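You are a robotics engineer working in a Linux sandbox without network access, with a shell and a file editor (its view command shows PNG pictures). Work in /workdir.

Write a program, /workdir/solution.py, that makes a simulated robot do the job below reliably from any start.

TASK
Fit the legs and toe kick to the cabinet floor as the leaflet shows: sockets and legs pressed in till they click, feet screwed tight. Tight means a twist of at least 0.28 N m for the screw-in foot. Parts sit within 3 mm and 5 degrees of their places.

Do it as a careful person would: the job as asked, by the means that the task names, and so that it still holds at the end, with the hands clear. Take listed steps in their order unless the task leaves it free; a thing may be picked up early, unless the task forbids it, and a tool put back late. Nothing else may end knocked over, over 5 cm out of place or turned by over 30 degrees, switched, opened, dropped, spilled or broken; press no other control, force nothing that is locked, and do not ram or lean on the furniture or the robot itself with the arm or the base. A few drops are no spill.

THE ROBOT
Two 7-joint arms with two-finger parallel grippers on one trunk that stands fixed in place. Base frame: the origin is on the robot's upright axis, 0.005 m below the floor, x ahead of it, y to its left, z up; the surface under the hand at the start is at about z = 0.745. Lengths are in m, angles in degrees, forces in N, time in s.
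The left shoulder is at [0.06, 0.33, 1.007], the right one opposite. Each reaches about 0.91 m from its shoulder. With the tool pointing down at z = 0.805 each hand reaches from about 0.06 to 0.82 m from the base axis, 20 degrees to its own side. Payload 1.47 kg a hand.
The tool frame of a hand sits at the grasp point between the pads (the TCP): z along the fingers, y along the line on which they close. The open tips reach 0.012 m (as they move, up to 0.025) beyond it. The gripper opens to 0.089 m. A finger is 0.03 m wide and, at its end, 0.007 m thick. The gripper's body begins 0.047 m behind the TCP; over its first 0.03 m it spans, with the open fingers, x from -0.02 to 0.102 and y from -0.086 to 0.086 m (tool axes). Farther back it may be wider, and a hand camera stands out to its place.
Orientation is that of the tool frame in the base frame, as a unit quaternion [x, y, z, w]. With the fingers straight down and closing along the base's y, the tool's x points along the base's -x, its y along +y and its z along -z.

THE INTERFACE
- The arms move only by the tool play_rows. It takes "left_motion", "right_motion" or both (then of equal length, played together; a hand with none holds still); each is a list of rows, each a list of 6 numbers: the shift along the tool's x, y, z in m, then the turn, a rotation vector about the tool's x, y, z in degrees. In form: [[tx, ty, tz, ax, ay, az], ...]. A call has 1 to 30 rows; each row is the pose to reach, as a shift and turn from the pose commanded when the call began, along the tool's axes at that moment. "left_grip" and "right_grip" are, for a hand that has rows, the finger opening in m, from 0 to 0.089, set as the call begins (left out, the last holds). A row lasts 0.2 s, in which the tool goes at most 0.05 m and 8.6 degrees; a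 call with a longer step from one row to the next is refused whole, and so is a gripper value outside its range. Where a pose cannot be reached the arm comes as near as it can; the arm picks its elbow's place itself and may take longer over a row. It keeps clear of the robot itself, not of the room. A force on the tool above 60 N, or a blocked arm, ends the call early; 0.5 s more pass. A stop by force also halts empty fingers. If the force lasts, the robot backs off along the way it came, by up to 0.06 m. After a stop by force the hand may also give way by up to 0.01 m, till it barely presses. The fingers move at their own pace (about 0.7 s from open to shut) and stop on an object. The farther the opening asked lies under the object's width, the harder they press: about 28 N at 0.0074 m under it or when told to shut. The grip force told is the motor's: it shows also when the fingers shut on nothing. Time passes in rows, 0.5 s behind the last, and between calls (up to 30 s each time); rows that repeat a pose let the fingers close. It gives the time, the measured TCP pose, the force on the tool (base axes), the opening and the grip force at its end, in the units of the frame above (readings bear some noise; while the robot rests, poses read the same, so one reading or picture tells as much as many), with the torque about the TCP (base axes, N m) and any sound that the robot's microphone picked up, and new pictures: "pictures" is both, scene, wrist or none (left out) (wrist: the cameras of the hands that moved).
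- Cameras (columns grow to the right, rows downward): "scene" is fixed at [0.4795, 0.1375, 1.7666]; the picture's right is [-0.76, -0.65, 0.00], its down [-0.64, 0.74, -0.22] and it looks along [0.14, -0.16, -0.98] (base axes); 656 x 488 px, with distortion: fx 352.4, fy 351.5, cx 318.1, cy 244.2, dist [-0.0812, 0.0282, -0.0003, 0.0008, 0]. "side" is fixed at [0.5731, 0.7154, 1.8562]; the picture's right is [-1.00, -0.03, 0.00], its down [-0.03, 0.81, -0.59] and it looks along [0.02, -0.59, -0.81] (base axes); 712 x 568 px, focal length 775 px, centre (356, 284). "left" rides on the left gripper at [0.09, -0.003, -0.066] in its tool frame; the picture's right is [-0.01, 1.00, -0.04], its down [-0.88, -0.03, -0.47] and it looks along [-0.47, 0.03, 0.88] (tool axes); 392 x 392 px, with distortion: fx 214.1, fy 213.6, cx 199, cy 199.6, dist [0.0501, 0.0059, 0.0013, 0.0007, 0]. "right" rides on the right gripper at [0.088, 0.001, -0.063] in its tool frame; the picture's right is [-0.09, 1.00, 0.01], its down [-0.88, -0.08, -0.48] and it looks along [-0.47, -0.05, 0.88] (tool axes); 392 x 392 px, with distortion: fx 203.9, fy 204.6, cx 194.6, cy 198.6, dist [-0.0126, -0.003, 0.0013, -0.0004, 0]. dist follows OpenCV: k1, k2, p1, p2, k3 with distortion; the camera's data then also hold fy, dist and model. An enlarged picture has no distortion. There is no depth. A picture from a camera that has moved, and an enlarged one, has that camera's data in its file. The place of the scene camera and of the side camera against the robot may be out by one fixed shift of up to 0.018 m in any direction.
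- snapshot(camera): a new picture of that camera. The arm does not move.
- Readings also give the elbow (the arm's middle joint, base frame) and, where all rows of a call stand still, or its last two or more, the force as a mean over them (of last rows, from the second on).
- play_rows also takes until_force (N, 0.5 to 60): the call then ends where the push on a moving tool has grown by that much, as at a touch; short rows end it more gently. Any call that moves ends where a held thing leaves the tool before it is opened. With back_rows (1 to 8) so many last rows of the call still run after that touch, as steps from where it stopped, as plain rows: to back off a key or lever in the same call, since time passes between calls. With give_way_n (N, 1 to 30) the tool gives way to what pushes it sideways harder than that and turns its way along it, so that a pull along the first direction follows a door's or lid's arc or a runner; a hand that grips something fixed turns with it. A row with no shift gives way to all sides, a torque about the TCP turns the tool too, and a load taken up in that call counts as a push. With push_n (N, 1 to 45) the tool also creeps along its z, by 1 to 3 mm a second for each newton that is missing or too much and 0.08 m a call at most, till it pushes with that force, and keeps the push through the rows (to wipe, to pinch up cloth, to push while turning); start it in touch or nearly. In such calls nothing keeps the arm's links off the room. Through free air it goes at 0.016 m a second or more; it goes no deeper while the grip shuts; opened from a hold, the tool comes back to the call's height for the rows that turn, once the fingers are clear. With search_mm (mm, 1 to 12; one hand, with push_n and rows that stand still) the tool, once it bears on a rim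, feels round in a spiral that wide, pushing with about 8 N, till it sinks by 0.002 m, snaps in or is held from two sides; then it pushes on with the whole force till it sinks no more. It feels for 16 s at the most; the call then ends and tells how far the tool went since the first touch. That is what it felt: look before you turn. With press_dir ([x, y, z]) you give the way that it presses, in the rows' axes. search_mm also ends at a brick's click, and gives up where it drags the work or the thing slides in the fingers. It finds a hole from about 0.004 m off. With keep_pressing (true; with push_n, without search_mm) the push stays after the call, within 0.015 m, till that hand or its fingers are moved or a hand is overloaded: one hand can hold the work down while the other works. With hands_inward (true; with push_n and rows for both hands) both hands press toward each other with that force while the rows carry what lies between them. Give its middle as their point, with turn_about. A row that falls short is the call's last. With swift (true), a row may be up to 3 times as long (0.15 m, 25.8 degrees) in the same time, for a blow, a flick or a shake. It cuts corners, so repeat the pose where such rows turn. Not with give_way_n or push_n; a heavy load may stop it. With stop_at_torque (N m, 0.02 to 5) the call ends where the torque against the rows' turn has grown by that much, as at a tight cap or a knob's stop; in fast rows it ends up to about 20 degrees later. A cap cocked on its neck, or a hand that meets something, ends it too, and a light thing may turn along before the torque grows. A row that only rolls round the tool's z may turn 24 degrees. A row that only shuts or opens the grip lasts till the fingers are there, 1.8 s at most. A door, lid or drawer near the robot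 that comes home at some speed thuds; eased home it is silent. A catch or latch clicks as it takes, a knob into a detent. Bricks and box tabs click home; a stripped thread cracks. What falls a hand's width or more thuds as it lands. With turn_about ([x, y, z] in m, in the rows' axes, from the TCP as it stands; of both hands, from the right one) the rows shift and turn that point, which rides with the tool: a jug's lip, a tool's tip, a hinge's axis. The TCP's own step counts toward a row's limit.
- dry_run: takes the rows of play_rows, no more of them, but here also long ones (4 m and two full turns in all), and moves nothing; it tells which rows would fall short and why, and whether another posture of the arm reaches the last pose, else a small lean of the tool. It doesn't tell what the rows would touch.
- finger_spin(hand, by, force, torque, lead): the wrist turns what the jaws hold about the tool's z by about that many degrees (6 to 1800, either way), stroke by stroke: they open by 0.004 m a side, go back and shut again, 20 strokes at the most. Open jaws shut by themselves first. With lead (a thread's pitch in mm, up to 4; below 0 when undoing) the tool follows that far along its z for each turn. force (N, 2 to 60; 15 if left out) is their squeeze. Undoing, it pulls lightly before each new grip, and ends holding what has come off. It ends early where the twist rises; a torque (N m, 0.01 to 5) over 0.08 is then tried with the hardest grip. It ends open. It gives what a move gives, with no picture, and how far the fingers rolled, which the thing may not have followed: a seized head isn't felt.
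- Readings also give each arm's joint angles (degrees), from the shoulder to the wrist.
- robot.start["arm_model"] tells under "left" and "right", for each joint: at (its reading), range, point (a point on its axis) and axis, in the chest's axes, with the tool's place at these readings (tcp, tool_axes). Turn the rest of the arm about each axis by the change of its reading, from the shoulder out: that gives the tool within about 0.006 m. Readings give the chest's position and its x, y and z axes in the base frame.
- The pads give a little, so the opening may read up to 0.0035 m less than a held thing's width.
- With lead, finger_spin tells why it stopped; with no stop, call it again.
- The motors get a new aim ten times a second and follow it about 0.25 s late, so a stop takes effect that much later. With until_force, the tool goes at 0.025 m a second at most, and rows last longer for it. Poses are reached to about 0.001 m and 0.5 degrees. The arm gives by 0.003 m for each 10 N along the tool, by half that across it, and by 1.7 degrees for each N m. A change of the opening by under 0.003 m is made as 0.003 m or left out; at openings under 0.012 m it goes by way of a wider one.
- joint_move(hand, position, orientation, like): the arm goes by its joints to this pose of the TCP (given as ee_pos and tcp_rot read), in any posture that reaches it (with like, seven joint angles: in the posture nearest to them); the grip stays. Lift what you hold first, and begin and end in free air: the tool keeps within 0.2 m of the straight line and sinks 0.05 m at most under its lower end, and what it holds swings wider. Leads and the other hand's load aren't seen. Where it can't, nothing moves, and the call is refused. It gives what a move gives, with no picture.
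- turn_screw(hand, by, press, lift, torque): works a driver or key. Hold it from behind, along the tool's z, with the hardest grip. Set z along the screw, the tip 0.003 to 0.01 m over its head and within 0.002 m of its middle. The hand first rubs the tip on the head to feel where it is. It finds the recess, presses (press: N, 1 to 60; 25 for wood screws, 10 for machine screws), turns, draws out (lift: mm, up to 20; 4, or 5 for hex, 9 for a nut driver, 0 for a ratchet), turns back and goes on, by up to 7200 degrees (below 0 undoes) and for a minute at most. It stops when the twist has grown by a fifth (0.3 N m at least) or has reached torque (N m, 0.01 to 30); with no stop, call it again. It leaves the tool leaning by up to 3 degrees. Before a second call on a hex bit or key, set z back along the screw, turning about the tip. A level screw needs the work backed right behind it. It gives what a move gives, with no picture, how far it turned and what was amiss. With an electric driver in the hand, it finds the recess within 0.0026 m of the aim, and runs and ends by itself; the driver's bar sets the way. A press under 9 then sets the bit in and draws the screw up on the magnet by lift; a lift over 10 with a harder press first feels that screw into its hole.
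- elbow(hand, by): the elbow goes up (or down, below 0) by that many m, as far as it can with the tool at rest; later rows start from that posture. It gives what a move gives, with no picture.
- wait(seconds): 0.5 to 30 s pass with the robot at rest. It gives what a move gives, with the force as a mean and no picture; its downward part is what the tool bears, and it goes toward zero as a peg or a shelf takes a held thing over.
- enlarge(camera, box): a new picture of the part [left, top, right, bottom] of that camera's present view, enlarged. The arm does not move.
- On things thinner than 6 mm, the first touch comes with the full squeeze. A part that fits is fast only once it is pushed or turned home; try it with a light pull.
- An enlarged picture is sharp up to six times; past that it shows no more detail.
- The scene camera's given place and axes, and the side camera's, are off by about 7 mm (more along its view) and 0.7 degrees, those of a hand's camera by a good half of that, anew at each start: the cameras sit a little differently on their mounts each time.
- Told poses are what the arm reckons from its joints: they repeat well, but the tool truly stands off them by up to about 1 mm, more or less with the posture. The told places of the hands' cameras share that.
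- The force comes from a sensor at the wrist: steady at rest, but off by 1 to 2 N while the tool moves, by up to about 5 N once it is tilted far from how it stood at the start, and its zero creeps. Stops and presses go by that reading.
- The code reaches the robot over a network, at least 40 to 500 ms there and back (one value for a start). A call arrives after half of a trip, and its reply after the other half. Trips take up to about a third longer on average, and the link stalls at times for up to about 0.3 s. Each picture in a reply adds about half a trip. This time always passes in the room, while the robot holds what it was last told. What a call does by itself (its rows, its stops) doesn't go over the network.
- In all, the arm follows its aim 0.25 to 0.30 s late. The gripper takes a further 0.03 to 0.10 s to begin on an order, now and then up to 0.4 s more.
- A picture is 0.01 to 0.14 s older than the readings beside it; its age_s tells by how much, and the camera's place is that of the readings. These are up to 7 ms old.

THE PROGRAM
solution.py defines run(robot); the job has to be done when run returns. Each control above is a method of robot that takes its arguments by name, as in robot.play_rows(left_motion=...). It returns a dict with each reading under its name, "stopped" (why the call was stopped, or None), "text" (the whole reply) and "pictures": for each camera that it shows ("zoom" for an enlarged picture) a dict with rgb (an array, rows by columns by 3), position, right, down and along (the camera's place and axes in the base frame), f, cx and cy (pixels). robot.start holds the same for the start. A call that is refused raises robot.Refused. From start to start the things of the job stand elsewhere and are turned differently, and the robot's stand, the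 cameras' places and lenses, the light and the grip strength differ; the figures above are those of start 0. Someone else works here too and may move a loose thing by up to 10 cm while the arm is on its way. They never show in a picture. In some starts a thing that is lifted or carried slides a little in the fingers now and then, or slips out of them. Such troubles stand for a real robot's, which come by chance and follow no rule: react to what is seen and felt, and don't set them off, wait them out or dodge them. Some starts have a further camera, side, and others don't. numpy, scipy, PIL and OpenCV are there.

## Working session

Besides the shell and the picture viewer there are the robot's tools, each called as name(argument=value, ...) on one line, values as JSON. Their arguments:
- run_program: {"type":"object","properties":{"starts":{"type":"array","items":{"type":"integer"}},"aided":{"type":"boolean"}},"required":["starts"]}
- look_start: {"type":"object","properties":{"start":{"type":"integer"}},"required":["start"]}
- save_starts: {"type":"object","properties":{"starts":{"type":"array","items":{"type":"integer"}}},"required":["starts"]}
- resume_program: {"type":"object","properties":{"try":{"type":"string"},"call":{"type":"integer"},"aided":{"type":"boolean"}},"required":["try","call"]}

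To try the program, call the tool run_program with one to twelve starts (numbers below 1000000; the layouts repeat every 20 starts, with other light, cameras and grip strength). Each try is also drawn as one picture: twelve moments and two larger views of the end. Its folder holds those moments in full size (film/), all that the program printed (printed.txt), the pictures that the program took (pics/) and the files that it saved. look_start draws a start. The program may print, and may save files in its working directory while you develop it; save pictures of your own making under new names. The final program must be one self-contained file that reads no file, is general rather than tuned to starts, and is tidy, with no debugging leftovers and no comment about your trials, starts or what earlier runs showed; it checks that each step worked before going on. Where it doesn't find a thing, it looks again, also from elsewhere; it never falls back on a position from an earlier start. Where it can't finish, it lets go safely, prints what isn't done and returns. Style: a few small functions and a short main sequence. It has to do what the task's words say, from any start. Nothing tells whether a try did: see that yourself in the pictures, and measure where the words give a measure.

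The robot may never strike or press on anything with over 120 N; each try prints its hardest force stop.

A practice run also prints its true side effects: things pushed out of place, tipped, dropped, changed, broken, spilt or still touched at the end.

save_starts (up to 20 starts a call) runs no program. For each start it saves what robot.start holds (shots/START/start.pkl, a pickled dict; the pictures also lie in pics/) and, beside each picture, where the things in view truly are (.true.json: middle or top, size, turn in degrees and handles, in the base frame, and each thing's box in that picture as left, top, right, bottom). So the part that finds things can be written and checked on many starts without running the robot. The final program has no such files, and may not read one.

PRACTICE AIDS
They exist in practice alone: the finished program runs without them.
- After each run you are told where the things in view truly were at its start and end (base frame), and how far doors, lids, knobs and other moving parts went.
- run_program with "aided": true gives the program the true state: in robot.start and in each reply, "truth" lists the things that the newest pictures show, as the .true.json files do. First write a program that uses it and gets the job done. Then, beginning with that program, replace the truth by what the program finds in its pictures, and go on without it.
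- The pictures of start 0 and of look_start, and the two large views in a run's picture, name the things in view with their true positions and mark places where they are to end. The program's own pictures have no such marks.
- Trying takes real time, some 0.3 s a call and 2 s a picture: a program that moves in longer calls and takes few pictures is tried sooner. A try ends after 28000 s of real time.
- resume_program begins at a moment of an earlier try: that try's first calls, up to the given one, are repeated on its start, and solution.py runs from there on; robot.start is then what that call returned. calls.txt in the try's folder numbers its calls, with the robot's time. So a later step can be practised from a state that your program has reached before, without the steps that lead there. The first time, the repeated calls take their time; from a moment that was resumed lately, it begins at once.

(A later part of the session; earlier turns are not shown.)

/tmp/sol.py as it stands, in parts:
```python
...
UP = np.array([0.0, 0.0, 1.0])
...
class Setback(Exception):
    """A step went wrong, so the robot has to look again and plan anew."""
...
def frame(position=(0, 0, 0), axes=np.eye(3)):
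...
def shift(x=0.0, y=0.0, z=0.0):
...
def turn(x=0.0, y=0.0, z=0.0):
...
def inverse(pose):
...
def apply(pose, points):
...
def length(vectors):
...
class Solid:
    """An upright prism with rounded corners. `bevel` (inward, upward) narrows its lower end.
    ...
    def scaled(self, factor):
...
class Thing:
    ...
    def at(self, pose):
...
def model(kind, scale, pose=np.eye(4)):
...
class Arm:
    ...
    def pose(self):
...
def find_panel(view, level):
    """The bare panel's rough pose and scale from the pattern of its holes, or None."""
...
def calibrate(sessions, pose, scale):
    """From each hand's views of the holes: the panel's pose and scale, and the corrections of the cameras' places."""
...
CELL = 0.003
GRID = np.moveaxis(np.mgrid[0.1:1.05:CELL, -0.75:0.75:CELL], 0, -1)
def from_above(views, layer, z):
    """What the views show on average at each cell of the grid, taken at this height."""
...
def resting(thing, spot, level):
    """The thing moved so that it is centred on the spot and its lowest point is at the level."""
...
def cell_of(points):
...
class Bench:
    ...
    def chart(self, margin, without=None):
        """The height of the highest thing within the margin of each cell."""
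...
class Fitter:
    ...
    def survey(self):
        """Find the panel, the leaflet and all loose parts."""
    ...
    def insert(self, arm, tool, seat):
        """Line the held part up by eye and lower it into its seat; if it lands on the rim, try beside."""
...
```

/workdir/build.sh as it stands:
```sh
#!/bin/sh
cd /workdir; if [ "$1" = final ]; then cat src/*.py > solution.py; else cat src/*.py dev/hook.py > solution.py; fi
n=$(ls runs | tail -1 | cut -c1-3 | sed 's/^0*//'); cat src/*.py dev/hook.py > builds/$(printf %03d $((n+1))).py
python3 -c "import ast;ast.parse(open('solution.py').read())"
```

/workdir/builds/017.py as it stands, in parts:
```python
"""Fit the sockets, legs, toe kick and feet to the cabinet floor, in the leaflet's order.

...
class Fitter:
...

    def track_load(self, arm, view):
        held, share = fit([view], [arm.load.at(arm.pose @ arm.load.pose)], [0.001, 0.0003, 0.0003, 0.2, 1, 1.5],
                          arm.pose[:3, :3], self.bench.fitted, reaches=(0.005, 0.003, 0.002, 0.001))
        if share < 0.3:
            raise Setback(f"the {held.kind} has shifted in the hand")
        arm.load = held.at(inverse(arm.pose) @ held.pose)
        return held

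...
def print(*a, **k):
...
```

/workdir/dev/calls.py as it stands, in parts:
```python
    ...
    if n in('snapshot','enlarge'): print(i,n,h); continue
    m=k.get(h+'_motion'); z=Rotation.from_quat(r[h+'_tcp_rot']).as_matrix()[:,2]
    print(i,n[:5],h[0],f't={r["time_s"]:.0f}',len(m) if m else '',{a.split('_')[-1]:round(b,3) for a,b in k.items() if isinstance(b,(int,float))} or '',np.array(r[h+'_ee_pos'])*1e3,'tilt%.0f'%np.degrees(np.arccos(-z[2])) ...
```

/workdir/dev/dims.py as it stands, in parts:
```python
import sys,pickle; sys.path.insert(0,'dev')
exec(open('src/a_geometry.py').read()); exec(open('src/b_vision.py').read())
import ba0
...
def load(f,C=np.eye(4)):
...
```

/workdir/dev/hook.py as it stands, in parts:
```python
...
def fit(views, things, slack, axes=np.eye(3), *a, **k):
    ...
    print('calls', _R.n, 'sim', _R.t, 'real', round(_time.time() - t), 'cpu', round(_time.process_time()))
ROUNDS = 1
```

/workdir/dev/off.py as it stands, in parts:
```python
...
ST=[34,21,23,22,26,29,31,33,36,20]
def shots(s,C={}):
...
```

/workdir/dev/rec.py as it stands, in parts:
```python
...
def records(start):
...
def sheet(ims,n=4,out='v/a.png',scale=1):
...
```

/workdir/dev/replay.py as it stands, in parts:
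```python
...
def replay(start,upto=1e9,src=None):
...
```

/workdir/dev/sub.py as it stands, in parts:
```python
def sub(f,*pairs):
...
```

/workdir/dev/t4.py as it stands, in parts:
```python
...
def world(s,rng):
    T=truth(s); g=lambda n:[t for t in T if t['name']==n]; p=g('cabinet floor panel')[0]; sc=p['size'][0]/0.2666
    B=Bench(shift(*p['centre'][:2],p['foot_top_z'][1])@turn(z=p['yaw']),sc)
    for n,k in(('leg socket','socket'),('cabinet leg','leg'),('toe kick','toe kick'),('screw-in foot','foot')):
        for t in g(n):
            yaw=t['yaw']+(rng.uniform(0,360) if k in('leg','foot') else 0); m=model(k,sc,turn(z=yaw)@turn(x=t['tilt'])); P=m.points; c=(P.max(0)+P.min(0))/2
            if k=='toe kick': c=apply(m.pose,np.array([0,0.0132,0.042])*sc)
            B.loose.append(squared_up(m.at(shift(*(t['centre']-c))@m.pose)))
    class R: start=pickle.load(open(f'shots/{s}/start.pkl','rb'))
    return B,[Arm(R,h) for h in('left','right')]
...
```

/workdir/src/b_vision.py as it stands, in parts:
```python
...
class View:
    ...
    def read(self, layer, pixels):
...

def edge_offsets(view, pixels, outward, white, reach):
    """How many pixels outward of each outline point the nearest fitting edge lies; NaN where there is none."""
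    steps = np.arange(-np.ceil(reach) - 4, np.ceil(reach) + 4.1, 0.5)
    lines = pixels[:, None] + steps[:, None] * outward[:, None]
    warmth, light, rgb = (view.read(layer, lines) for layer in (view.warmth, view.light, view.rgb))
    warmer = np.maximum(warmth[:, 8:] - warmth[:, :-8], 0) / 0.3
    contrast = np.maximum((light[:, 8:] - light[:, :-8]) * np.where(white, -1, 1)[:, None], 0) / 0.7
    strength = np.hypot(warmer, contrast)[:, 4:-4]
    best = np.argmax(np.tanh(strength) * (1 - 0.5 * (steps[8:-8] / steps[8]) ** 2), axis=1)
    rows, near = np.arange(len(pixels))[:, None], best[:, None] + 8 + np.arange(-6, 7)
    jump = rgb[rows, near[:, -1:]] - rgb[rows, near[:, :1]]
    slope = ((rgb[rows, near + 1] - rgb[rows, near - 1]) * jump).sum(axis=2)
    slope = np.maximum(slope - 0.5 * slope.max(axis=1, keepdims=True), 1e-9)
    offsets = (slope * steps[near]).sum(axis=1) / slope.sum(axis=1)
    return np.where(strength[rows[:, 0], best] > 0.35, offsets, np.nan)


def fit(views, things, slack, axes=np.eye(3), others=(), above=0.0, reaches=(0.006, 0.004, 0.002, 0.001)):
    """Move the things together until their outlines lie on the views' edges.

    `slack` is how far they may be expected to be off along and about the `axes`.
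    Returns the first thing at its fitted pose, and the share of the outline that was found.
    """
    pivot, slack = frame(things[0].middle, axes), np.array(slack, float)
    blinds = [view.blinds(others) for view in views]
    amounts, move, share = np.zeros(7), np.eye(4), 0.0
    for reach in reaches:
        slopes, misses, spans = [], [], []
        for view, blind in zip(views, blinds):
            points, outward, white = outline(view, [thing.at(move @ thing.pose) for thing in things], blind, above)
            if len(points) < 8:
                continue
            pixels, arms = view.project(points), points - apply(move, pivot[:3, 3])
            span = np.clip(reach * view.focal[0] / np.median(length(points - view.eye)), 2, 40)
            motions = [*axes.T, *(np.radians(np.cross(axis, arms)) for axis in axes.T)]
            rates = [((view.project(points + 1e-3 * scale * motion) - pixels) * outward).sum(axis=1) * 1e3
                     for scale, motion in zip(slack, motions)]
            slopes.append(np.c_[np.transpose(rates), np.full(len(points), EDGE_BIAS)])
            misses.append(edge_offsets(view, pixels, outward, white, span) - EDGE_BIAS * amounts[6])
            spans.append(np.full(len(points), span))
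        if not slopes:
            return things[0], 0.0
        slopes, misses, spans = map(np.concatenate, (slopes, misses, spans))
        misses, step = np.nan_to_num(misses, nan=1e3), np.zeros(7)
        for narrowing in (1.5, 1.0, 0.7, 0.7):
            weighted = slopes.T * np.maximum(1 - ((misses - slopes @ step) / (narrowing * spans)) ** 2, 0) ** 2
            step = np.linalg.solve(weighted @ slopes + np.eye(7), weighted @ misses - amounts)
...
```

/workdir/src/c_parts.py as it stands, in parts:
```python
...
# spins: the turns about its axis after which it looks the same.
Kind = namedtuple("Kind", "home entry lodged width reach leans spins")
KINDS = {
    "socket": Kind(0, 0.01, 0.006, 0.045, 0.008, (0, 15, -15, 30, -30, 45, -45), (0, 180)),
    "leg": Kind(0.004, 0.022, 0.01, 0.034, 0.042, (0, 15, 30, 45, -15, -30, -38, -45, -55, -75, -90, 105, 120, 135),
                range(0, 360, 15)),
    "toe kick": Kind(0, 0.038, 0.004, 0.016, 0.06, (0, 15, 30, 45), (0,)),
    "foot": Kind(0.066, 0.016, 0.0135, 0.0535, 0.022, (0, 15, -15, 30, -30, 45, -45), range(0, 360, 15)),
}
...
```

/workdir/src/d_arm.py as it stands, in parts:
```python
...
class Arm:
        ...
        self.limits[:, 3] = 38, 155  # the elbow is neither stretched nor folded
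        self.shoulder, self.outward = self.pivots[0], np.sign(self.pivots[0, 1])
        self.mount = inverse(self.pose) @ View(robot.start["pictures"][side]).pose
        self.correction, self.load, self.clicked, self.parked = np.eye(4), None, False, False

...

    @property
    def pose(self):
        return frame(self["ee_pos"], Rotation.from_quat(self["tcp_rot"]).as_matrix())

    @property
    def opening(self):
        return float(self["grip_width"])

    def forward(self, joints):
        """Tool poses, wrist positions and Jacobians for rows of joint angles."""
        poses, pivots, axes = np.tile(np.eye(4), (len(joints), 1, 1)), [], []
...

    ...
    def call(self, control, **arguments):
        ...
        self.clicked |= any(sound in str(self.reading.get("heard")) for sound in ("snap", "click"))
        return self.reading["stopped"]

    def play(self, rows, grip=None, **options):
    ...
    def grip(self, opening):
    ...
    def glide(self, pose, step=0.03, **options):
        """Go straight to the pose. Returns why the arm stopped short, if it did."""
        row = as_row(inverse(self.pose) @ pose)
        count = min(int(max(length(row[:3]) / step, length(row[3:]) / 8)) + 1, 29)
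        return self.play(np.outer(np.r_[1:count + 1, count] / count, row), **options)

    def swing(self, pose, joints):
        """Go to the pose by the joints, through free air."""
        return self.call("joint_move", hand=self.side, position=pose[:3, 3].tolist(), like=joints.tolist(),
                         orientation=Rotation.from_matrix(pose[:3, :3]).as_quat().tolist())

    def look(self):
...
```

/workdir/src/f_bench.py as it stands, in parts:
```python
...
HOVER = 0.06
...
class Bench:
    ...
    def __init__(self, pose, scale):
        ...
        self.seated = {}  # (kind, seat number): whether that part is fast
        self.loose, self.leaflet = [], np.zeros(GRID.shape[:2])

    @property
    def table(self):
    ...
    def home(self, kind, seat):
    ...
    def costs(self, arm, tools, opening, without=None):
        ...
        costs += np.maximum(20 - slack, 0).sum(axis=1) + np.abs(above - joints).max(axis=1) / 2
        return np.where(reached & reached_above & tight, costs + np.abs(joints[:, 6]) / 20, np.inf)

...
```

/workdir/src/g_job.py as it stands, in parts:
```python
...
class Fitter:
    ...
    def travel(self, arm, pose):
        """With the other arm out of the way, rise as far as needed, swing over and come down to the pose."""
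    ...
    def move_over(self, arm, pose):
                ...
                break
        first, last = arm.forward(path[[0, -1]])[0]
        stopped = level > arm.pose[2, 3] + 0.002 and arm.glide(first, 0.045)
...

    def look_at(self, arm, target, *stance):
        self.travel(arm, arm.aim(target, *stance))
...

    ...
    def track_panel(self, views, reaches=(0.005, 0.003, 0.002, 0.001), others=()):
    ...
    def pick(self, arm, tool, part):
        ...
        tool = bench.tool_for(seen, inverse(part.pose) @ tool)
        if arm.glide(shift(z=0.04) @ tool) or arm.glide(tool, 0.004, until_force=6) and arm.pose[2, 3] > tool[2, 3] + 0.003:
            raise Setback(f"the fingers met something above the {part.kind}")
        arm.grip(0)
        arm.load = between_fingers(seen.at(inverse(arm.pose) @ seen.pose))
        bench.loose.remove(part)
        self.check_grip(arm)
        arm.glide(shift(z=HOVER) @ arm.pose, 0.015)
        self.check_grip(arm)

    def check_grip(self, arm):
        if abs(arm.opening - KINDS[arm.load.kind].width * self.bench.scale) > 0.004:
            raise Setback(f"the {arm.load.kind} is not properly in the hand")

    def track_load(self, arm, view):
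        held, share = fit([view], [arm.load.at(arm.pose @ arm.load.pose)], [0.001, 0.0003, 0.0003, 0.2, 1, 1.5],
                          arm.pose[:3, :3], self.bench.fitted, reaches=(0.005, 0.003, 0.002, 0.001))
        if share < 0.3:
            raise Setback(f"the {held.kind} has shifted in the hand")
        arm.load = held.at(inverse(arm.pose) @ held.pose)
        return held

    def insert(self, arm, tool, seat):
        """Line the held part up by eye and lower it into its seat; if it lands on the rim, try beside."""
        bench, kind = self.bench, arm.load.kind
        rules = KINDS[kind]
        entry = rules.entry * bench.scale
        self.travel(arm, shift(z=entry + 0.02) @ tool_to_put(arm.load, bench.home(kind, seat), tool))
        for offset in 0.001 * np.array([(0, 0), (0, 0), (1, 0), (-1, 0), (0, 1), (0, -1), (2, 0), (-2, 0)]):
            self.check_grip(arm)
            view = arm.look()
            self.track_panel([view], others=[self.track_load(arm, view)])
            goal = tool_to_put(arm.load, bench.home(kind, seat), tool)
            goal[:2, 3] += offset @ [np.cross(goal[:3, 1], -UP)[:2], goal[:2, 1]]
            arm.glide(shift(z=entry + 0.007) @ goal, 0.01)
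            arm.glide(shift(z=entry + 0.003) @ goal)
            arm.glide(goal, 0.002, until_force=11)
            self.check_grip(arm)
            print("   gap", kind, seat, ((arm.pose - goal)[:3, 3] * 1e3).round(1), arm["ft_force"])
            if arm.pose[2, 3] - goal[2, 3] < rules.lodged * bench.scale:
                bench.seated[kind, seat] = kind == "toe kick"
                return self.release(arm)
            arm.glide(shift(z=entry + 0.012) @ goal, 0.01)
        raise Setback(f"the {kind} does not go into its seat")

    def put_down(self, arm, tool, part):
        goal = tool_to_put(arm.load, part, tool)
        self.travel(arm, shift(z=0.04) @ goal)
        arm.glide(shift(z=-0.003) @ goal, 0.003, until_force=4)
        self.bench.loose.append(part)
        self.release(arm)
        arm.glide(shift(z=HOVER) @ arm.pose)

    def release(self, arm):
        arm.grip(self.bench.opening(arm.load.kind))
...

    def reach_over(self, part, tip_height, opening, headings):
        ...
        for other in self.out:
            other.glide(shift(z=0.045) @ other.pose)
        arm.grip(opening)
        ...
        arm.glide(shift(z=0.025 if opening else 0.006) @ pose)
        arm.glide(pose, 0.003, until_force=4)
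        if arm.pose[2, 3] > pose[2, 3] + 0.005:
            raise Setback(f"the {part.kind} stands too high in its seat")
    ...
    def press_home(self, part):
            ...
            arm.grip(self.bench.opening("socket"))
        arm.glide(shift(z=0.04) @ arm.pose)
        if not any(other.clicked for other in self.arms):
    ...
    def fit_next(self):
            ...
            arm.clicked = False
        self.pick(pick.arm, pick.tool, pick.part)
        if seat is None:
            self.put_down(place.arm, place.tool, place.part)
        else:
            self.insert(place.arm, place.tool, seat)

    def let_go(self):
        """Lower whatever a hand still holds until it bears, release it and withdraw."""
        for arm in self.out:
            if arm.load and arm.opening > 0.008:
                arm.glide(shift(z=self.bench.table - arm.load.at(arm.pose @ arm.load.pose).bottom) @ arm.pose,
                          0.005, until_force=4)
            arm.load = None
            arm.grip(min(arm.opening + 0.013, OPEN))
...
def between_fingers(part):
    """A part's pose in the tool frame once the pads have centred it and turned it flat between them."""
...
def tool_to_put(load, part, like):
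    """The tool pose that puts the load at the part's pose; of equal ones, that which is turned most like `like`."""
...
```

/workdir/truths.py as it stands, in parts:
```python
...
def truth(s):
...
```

View /workdir/v/a.png

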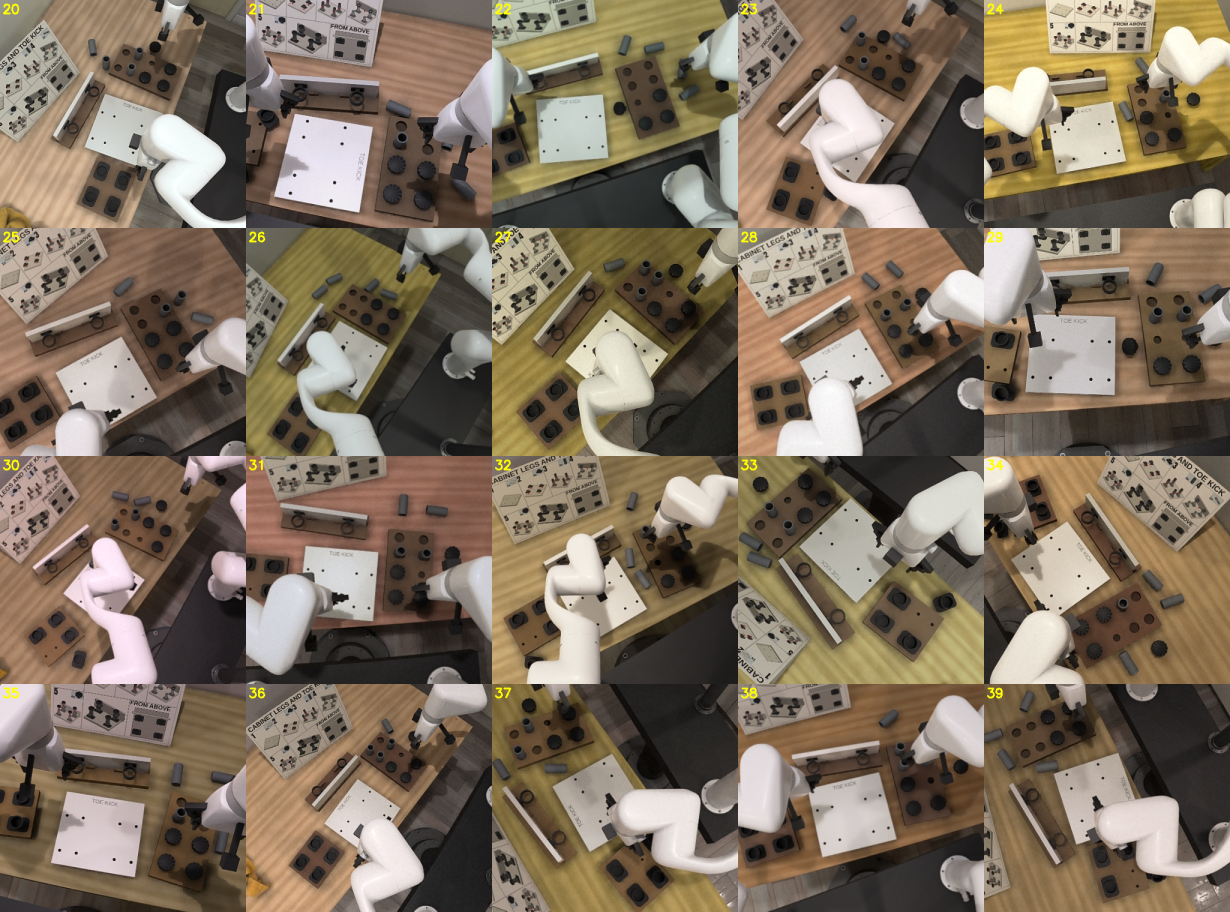

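```bash
cd /workdir && cat > dev/cache.py <<'E'
"""survey(s): views (calibrated), panel, scale of the first survey of the latest run of this start; uses the current src"""
from off import *
import os
def first_survey(s):
    d=os.path.dirname(sorted(glob.glob(f'/workdir/runs/*_start{s}/rec.pkl'))[-1]); old=int(os.path.basename(d)[:3])<17; f=d+'/cal.pkl'
    if not os.path.exists(f):
        V=shots(s); g=find_panel(V[0],0.76); S=[V[:9],V[9:17]] if old else [V[1:10],V[10:19]]
        P,sc,C=calibrate(S,*g); pickle.dump((P,sc,{x[0].side:c for x,c in zip(S,C)}),open(f,'wb'))
    P,sc,C=pickle.load(open(f,'rb')); V=shots(s,C)
    return V[:17] if old else V[1:19],model('panel',sc,P),sc
E
cat > /tmp/b.py <<'E'
import sys; sys.path.insert(0,'dev')
from cache import *
def find_slab(chart, thing, headings):
    board, matches = thing.solids[0], []
    offsets = np.moveaxis(np.mgrid[-80:81, -80:81], 0, -1) * CELL
    for heading in headings:
        turned = thing.at(turn(z=heading) @ thing.pose)
        beyond = (np.abs(offsets @ turned.pose[:2, :2]) - board.half[:2]).max(axis=2)
        face, border = (beyond < 0)&(beyond>-0.016), np.abs(beyond - 0.01) < 0.01
        match = cv2.filter2D(chart, -1, face / face.sum() - border / border.sum())
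        matches.append((resting(turned, GRID.reshape(-1, 2)[match.argmax()], thing.bottom), match.max()))
    return max(matches, key=itemgetter(1))
ims=[]
for s in ST+[0]:
    V,p,sc=first_survey(s); table=p.pose[2,3]-0.018*sc
    for v in V:
        wood=np.percentile(v.light[v.neutral<0.1],70); v.dusky=(1-v.neutral)*np.clip((wood-v.light-0.15)/0.15,-1,1)-v.white*0.5
    seen=from_above(V,'neutral',table+.022); chart=np.float32(from_above(V,'dusky',table+0.022*sc)); chart[(chart==1)&(seen==1)]=0
    im=np.uint8(np.dstack([chart*127+128]*3)).copy(); print(s,end=' ')
    for name,half in(('leg parts board',(.085,.15)),('leg socket parts board',(.1,.085))):
        b,m=find_slab(chart,Thing('b',[Solid(half,(0,.022)).scaled(sc)],shift(z=table)),range(0,180,2))
        cv2.polylines(im,[cv2.convexHull(np.int32(cell_of(b.points)[::-1]).T)],True,(0,255,0))
        t=[t for q in (s,s%20,s%20+40) for t in truth(q) if t['name']==name]
        print('%.2f'%m,*([((b.middle-t[0]['centre'])[:2]*1e3).round(),round((np.degrees(np.arctan2(b.pose[1,0],b.pose[0,0]))-t[0]['yaw']+90)%180-90)] if t else []),end=' | ')
    print(); ims.append(im[::-1,::-1][60:,40:-40])
sheet(ims,4,scale=0.7)
E
rm -f v/a.png; time python3 /tmp/b.py
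```

```text
34 0.71 [ 0. -3.] 0 | 0.64 [ 0. -2.] -1 | 
21 0.53 [-2. -5.] 1 | 0.58 [ -50. -568.] -2 | 
23 0.64 [ -7. 608.] -78 | 0.74 [ 1. -2.] 0 | Traceback (most recent call last):
  File "/tmp/b.py", line 15, in <module>
    V,p,sc=first_survey(s); table=p.pose[2,3]-0.018*sc
           ~~~~~~~~~~~~^^^
  File "/workdir/dev/cache.py", line 8, in first_survey
    P,sc,C=calibrate(S,*g); pickle.dump((P,sc,{x[0].side:c for x,c in zip(S,C)}),open(f,'wb'))
           ~~~~~~~~~^^^^^^
TypeError: Value after * must be an iterable, not NoneType

real	0m10.023s
user	0m13.096s
sys	0m0.491s
```

View /workdir/v/a.png

```text
The path /workdir/v/a.png does not exist. Please provide a valid path.
```

```bash
cd /workdir && cat > dev/cache.py <<'E'
"""first_survey(s): views (calibrated), panel, scale of the first survey of the latest run of this start; uses the current src"""
from off import *
import os
def first_survey(s):
    d=os.path.dirname(sorted(glob.glob(f'/workdir/runs/*_start{s}/rec.pkl'))[-1]); old=int(os.path.basename(d)[:3])<17; f=d+'/cal2.pkl'
    if not os.path.exists(f):
        V=shots(s); i,g=next((i,g) for i in range(6) if (g:=find_panel(V[i],0.763))); a,b,c=(0,9,17) if old else (i+1,i+10,i+19); S=[V[a:b],V[b:c]]
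        P,sc,C=calibrate(S,*g); pickle.dump((P,sc,{x[0].side:c for x,c in zip(S,C)},a,c),open(f,'wb'))
    P,sc,C,a,c=pickle.load(open(f,'rb')); V=shots(s,C)
    return V[a:c],model('panel',sc,P),sc
E
rm -f v/a.png; time python3 /tmp/b.py
```

```text
34 0.71 [ 0. -3.] 0 | 0.64 [ 0. -2.] -1 | 
21 0.53 [-2. -5.] 1 | 0.58 [ -50. -568.] -2 | 
23 0.64 [ -7. 608.] -78 | 0.74 [ 1. -2.] 0 | 
22 0.63 [-28. 609.] -86 | 0.64 [-9. 22.] -90 | 
26 0.74 [-77. 624.] -89 | 0.88 [  4. -31.] 0 | 
29 0.61 [ 63. 602.] 77 | 0.63 [2. 5.] -1 | 
31 0.67 [ 22. 558.] -90 | 0.78 [-1. -2.] 0 | 
33 0.64 [ 44. 587.] -87 | 0.76 [-112. -544.] -5 | 
36 0.71 [ 18. 596.] -90 | 0.70 [ -1. -27.] -2 | 
20 0.78 [  2. 585.] -88 | 0.89 [-1.  2.] 0 | 
0 0.73 [  2. 585.] -88 | 0.77 [2. 2.] -2 | 
real	0m33.024s
user	0m44.052s
sys	0m0.819s
```

View /workdir/v/a.png

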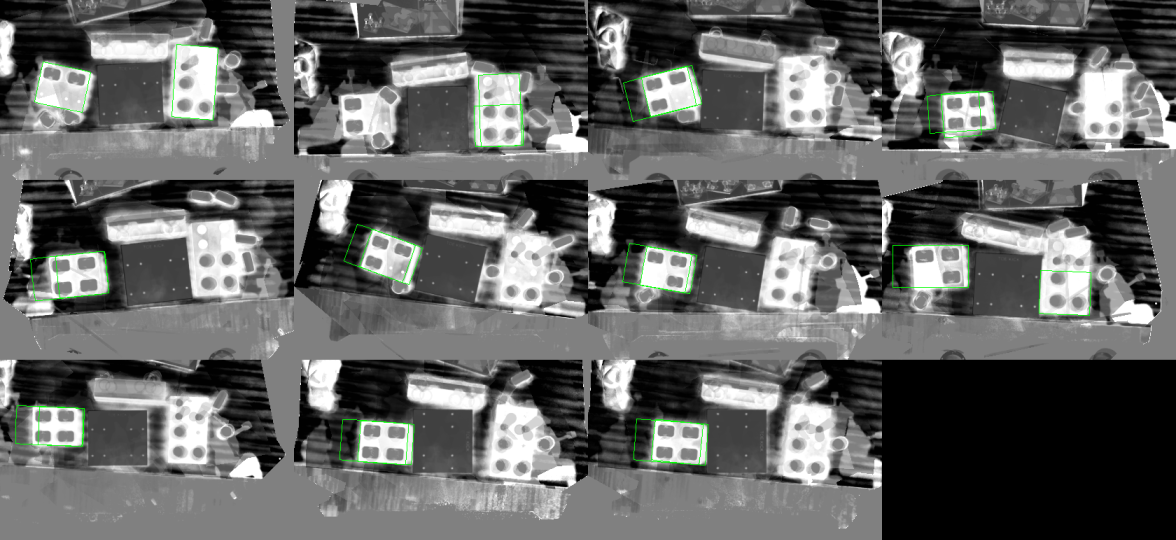

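```bash
cd /workdir && cat > dev/inhand.py <<'E'
import sys; sys.path[:0]=['dev']
from replay import *
np.set_printoptions(precision=1,suppress=True,linewidth=200)
N={'socket':'leg socket','leg':'cabinet leg','foot':'screw-in foot','toe kick':'toe kick'}; C={'socket':(0,0,.008),'leg':(0,0,.039),'foot':(0,0,.019),'toe kick':(0,.0132,.042)}
for s in map(int,sys.argv[1:]):
    R,M=replay(s); np.set_printoptions(precision=1)
    for n,who,views,things,got,oth in R.fits:
        if who not in('pick','track_load'): continue
        side=R.R[n][1]['camera']; last=next(r for _,_,r in R.R[n::-1] if side+'_tcp_rot' in r); A=M.Rotation.from_quat(last[side+'_tcp_rot']).as_matrix()
        T=R.R[n][2]['truth']; T=T['things'] if isinstance(T,dict) else T
        c=[M.apply(x.pose,np.array(C[got.kind])*R.fitter.bench.scale) for x in(things[0],got)]
        t=min((t for t in T if t['name']==N[got.kind]),key=lambda t:np.linalg.norm(t['centre']-c[1]),default=None)
        if t: print(s,n,who[:5],got.kind[:4],'prior',(c[0]-t['centre'])@A*1e3,'fit',(c[1]-t['centre'])@A*1e3,'tilt %.1f %.1f true'%(things[0].tilt,got.tilt),t['tilt'])
E
python3 dev/inhand.py 0 | tail -20; rm -f v/a.png; python3 - <<'E'
import sys; sys.path[:0]=['dev']
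from rec import *
R=records(0); ims=[]
for n,b in((266,(130,270,130,270)),(273,(190,330,130,270)),(218,(190,360,120,290))):
    p=list(R[n][2]['pictures'].values())[0]['rgb'][b[0]:b[1],b[2]:b[3],::-1]; ims.append(cv2.resize(np.uint8(np.clip(330*(p/255)**0.55,0,255)),(420,420),interpolation=cv2.INTER_CUBIC))
sheet(ims,3)
E
```

```text
0 89 pick sock prior [-0.6 -0.  -0.5] fit [-0.3 -0.1 -0.5] tilt 0.0 0.0 true 0
0 95 track sock prior [ 0.1 -0.3 -0.5] fit [-0.7 -0.2 -0.6] tilt 0.1 0.1 true 0
0 107 pick sock prior [-0.1 -0.  -0.6] fit [-0.3 -0.3 -0.5] tilt 0.0 0.0 true 0
0 114 track sock prior [ 0.3  0.6 -0.2] fit [-0.5  0.5 -0. ] tilt 0.1 0.2 true 0
0 127 pick leg prior [-2.2 -1.2 -1. ] fit [-0.1 -0.7 -0.4] tilt 90.0 90.0 true 90
0 142 pick leg prior [-0.3 -6.1  0. ] fit [-0.2 -1.   0.2] tilt 90.0 90.0 true 90
0 150 track leg prior [ 0.2  0.2 -0.6] fit [ 0.5  0.1 -0.4] tilt 0.1 1.0 true 0
0 166 pick leg prior [-0.1 -0.4  1.3] fit [ 1.4 -0.3  1.3] tilt 0.0 0.0 true 0
0 172 track leg prior [ 1.7 -0.5  1.4] fit [ 0.3 -0.4  1.3] tilt 0.1 0.4 true 0
0 188 pick leg prior [ 0.2 -0.9  0.6] fit [ 2.1 -0.8  0.7] tilt 0.0 0.0 true 0
0 194 track leg prior [ 1.1 -1.6  1.7] fit [-0.6 -0.6  1.7] tilt 0.2 0.2 true 0
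0 210 pick leg prior [-0.3 -0.   0.6] fit [0.5 0.2 0.7] tilt 0.0 0.0 true 0
0 218 track leg prior [ 0.5 -0.5  0.1] fit [ 0.  -0.4  0.1] tilt 0.2 1.4 true 0
0 223 track leg prior [ 0.5 -1.3  0.5] fit [-0.  -1.1  0.4] tilt 0.4 0.5 true 1
0 228 track leg prior [-0.4 -0.2  0. ] fit [-0.4 -0.5 -0. ] tilt 0.5 0.3 true 2
0 233 track leg prior [ 0.4 -0.8  0.6] fit [ 0.5 -0.7  0.8] tilt 0.3 0.2 true 2
0 249 pick toe  prior [ 0.4 -0.6 -0.2] fit [ 0.4 -0.7 -0.1] tilt 0.0 0.0 true 0
0 257 track toe  prior [ 0.1 -0.5  0.4] fit [ 0.3 -0.5  0.3] tilt 0.2 0.5 true 1
0 266 pick foot prior [-0.1 -0.4 -0.2] fit [ 0.5 -0.7 -0.1] tilt 0.0 0.0 true 0
0 273 track foot prior [ 1.6 -0.7 -4.6] fit [ 0.3 -1.  -5. ] tilt 0.1 0.9 true 0
```

View /workdir/v/a.png

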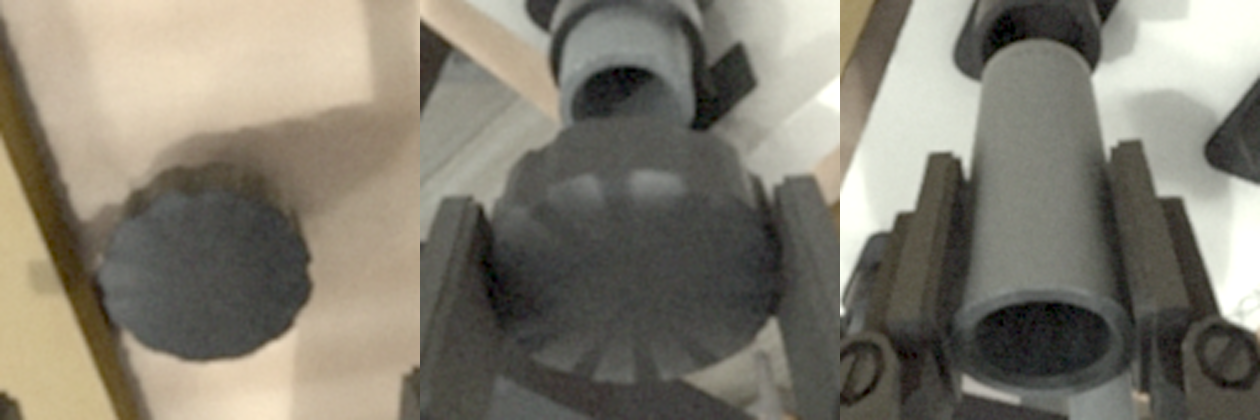

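```bash
cd /workdir && python3 - <<'E'
import sys; sys.path[:0]=['dev']
from rec import *
R=records(23); print([R[i][2]['right_moment'] for i in (54,55,56)],R[55][2]['right_tcp_rot'],R[55][2]['stopped'])
E
grep -h gap runs/017_start2[12]/log.txt
cat > /tmp/p.py <<'E'
import sys; sys.path.insert(0,'dev')
from sub import sub
sub('src/b_vision.py','def edge_offsets(view, pixels, outward, white, reach):','def edge_offsets(view, pixels, outward, white, reach, either):',
'''    contrast = np.maximum((light[:, 8:] - light[:, :-8]) * np.where(white, -1, 1)[:, None], 0) / 0.7
''','''    contrast = (light[:, 8:] - light[:, :-8]) * np.where(white, -1, 1)[:, None] / 0.7
    contrast = np.maximum(contrast, -contrast * either)
''','above=0.0, reaches=(0.006, 0.004, 0.002, 0.001)):','above=0.0, reaches=(0.006, 0.004, 0.002, 0.001), either=False):',
'white, span) -','white, span, either) -',
'''    Returns the first thing at''','''    With `either`, a dark thing's background may be darker still.
    Returns the first thing at''')
sub('src/d_arm.py','''        return self.reading["stopped"]
''','''        if self.reading["stopped"] and not arguments.keys() & {"until_force", "stop_at_torque", "push_n"}:
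            raise Setback(self.reading["stopped"])
        return self.reading["stopped"]
''','''        """Go straight to the pose. Returns why the arm stopped short, if it did."""
''','''        """Go straight to the pose."""
''','''        return self.play(np.outer(np.r_[1:count + 1, count] / count, row), **options)
''','''        stopped = self.play(np.outer(np.r_[1:count + 1, count] / count, row), **options)
        if not stopped and length((pose - self.pose)[:3, 3]) > 0.005:
            raise Setback("a pose is out of reach")

    def lower(self, pose, force, step=0.002):
        """Go down to the pose, or until something bears that force. Returns the height left."""
        self.glide(pose, step, until_force=force)
        return self.pose[2, 3] - pose[2, 3]

    def rise(self, height):
        self.glide(shift(z=height) @ self.pose, 0.015)
''','''        return self.call("joint_move", hand=self.side, position=pose[:3, 3].tolist(), like=joints.tolist(),
                         orientation''','''        self.call("joint_move", hand=self.side, position=pose[:3, 3].tolist(), like=joints.tolist(),
                  orientation''','''    def forward(self, joints):''','''    @property
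    def held(self):
        """The load in the base frame."""
        return self.load.at(self.pose @ self.load.pose)

    @held.setter
    def held(self, part):
        self.load = part.at(inverse(self.pose) @ part.pose)

    def forward(self, joints):''')
sub('src/f_bench.py','''        self.loose, self.leaflet = [], np.zeros(GRID.shape[:2])
''','''        self.loose, self.leaflet = [], np.zeros(GRID.shape[:2])
        self.failed = []  # tool poses at which something went wrong
''','''        return np.where(reached &''','''        costs += sum(150 * (length((tools - tool)[:, :3, 3]) < 0.015) * (length((tools - tool)[:, :3, 0]) < 0.4)
                     for tool in self.failed)
        return np.where(reached &''')
s=open('src/g_job.py').read()
a=s.index('        first, last = arm.forward(path[[0, -1]])'); b=s.index('    def look_at')
s=s[:a]+'''        tools = arm.forward(path)[0]
        if level > arm.pose[2, 3] + 0.002:
            arm.glide(tools[0])
        # Only short swings are sure to follow the path that was checked.
        for index in np.linspace(0, len(path) - 1, int(np.ptp(path[:, :6], axis=0).max() / 55) + 2, dtype=int)[1:]:
            arm.swing(tools[index], path[index])
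        if level > pose[2, 3]:
            arm.glide(pose)

'''+s[b:]
a=s.index('        if arm.glide(shift(z=0.04) @ tool) or'); b=s.index('    def check_grip')
s=s[:a]+'''        arm.glide(shift(z=0.04) @ tool)
        # A finger that lands on a parts board tries again closer to the part.
        for aside in 0, 0.004, -0.004, 0.007, -0.007:
            if aside:
                arm.glide(shift(z=gap + 0.004) @ tool @ shift(y=aside))
            gap = arm.lower(tool @ shift(y=aside), 6, 0.004)
            print("   down", aside, round(gap * 1e3, 1), arm["moment"] @ tool[:3, :3])
            if gap < rules.spare:
                break
        else:
            raise Setback(f"the fingers do not get down to the {part.kind}")
        if gap > 0.0015:
            arm.rise(0.001)
        arm.grip(0)
        arm.load = between_fingers(seen.at(inverse(arm.pose) @ seen.pose))
        bench.loose.remove(part)
        self.check_grip(arm)
        arm.rise(0.03)
        self.check_grip(arm)

'''+s[b:]
a=s.index('    def track_load'); b=s.index('    def release')
s=s[:a]+'''    def track_load(self, arm, view):
        across = arm.pose[:3, 1]
        held, share = fit([view], [arm.held], [0.002, 0.0002, 0, 0.1, 0.2, 1.5], np.c_[np.cross(across, UP), across, UP],
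                          reaches=(0.005, 0.003, 0.002, 0.001), either=True)
        if share < 0.3:
            raise Setback(f"the {held.kind} has twisted in the hand")
        arm.held = held

    def gauge(self, arm, goal):
        """Touch the load down beside its seat, to feel how far it has slid in the fingers."""
        rim = shift(z=KINDS[arm.load.kind].entry * self.bench.scale) @ goal @ shift(y=0.008)
        self.travel(arm, shift(z=0.02) @ rim)
        slid = arm.lower(shift(z=-0.006) @ rim, 4) - 0.006
        self.check_grip(arm)
        print("   gauge", round(slid * 1e3, 1), arm["ft_force"])
        if slid < -0.005:
            raise Setback("the seat is not where it was")
        arm.held = arm.held.at(shift(z=-slid) @ arm.held.pose)

    def insert(self, arm, tool, seat):
        """Line the held part up by eye and lower it into its seat; if it lands on the rim, try beside."""
        bench, kind = self.bench, arm.load.kind
        entry = KINDS[kind].entry * bench.scale
        for x, y in (0, 0), (1, 0), (-1, 0), (0, 0), (0, 1), (0, -1), (2, 0), (-2, 0):
            if x == y == 0:
                self.gauge(arm, tool_to_put(arm.load, bench.home(kind, seat), tool))
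            arm.glide(shift(z=entry + 0.015) @ tool_to_put(arm.load, bench.home(kind, seat), tool), 0.01)
            view = arm.look()
            self.track_load(arm, view)
            self.track_panel([view], others=[arm.held])
            goal = tool_to_put(arm.load, bench.home(kind, seat), tool)
            goal[:3, 3] += 0.001 * (x * np.cross(UP, goal[:3, 1]) + y * goal[:3, 1])
            arm.glide(shift(z=entry + 0.006) @ goal, 0.01)
            arm.glide(shift(z=entry + 0.003) @ goal)
            gap = arm.lower(goal, 11)
            self.check_grip(arm)
            print("   gap", kind, seat, ((arm.pose - goal)[:3, 3] * 1e3).round(1))
            if gap < KINDS[kind].lodged * bench.scale:
                bench.seated[kind, seat] = kind == "toe kick"
                return self.release(arm)
        raise Setback(f"the {kind} does not go into its seat")

    def put_down(self, arm, tool, part):
        goal = tool_to_put(arm.load, part, tool)
        self.travel(arm, shift(z=0.03) @ goal)
        arm.lower(shift(z=-0.003) @ goal, 4, 0.003)
        self.check_grip(arm)
        self.bench.loose.append(part)
        self.release(arm)
        arm.rise(HOVER)

'''+s[b:]
open('src/g_job.py','w').write(s)
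sub('src/g_job.py','''        arm.glide(pose, 0.003, until_force=4)
        if arm.pose[2, 3] > pose[2, 3] + 0.005:''','''        if arm.lower(pose, 4, 0.003) > 0.005:''','other.glide(shift(z=0.045) @ other.pose)','other.rise(0.045)','arm.glide(shift(z=0.04) @ arm.pose)','arm.rise(0.04)',
'''                arm.glide(shift(z=self.bench.table - arm.load.at(arm.pose @ arm.load.pose).bottom) @ arm.pose,
                          0.005, until_force=4)
''','''                arm.lower(shift(z=self.bench.table - arm.held.bottom) @ arm.pose, 4, 0.005)
''','arm.glide(shift(z=HOVER) @ arm.pose)','arm.rise(HOVER)','''        if seat is None:
            self.put_down(place.arm, place.tool, place.part)
        else:
            self.insert(place.arm, place.tool, seat)
''','''        if seat is None:
            return self.put_down(place.arm, place.tool, place.part)
        try:
            self.insert(place.arm, place.tool, seat)
        except Setback:
            if pick.arm.opening > 0.008:
                bench.failed.append(place.tool)
                self.put_down(pick.arm, pick.tool, pick.part)
            raise
''','''        self.pick(pick.arm, pick.tool, pick.part)
''','''        bench.failed.append(pick.tool)
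        self.pick(pick.arm, pick.tool, pick.part)
        bench.failed.pop()
''')
sub('src/c_parts.py','home entry lodged width reach leans','home entry lodged width reach spare leans','0.045, 0.008,','0.045, 0.008, 0.008,','0.034, 0.042,','0.034, 0.042, 0.004,','0.016, 0.06,','0.016, 0.06, 0.005,','0.0535, 0.022,','0.0535, 0.022, 0.005,')
sub('dev/hook.py','ROUNDS = 1','ROUNDS = 3')
E
python3 /tmp/p.py && ./build.sh
```

```text
[[0.02, -0.02, 0.0], [0.03, -0.07, 0.0], [0.01, -0.04, 0.0]] [0.705, 0.709, 0.003, 0.001] stopped in row 11 (right hand): the force on the tool changed by as much as was asked; the commanded pose now lies on the row's line, as far along as the tool got
   gap socket 0 [ 0.5 -0.3  9. ] [-0.2 -0.3  0.6]
   gap socket 0 [-1.  -0.3  6.9] [-0.3  0.1  0.2]
   gap socket 0 [0.3 0.1 8.7] [-0.4 -0.2  0.7]
   gap socket 0 [-0.2 -0.1  0.5] [-0.7  0.1  1. ]
   gap socket 3 [-0.3  0.2  0.9] [-0.5  0.   0.4]
   gap socket 2 [0.2 0.4 7. ] [-0.2  0.  -0.1]
   gap socket 2 [-0.2  0.3  0.3] [-0.7 -0.5  1.5]
   gap socket 1 [-0.4 -0.1  0.5] [-2.6 -1.4  0.2]
   gap leg 1 [-0.2  0.3  1. ] [-0.8 -0.5  1.1]
   gap socket 2 [0.7 0.8 8.1] [-0.3 -0.6  1.2]
   gap socket 2 [0.3 0.5 8.1] [-0.1  0.   0.8]
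   gap socket 2 [-0.2 -0.   8. ] [-0.5 -0.1  0.9]
   gap socket 2 [-0.4 -0.2  0.1] [-0.2 -0.7  0.5]
   gap socket 0 [0.9 1.2 8.3] [-0.2  0.2 -0.2]
   gap socket 0 [1.1 0.9 8.3] [ 0.  -0.5  0.7]
   gap socket 0 [0.4 1.1 8.1] [-0.1 -0.5  0.2]
   gap socket 0 [0.2 0.1 0.3] [-0.8 -2.4  1. ]
   gap socket 1 [0.4 0.1 0.2] [-0.1 -0.6  1.1]
   gap socket 3 [0.2 0.3 0.6] [0.5 3.1 2.3]
```

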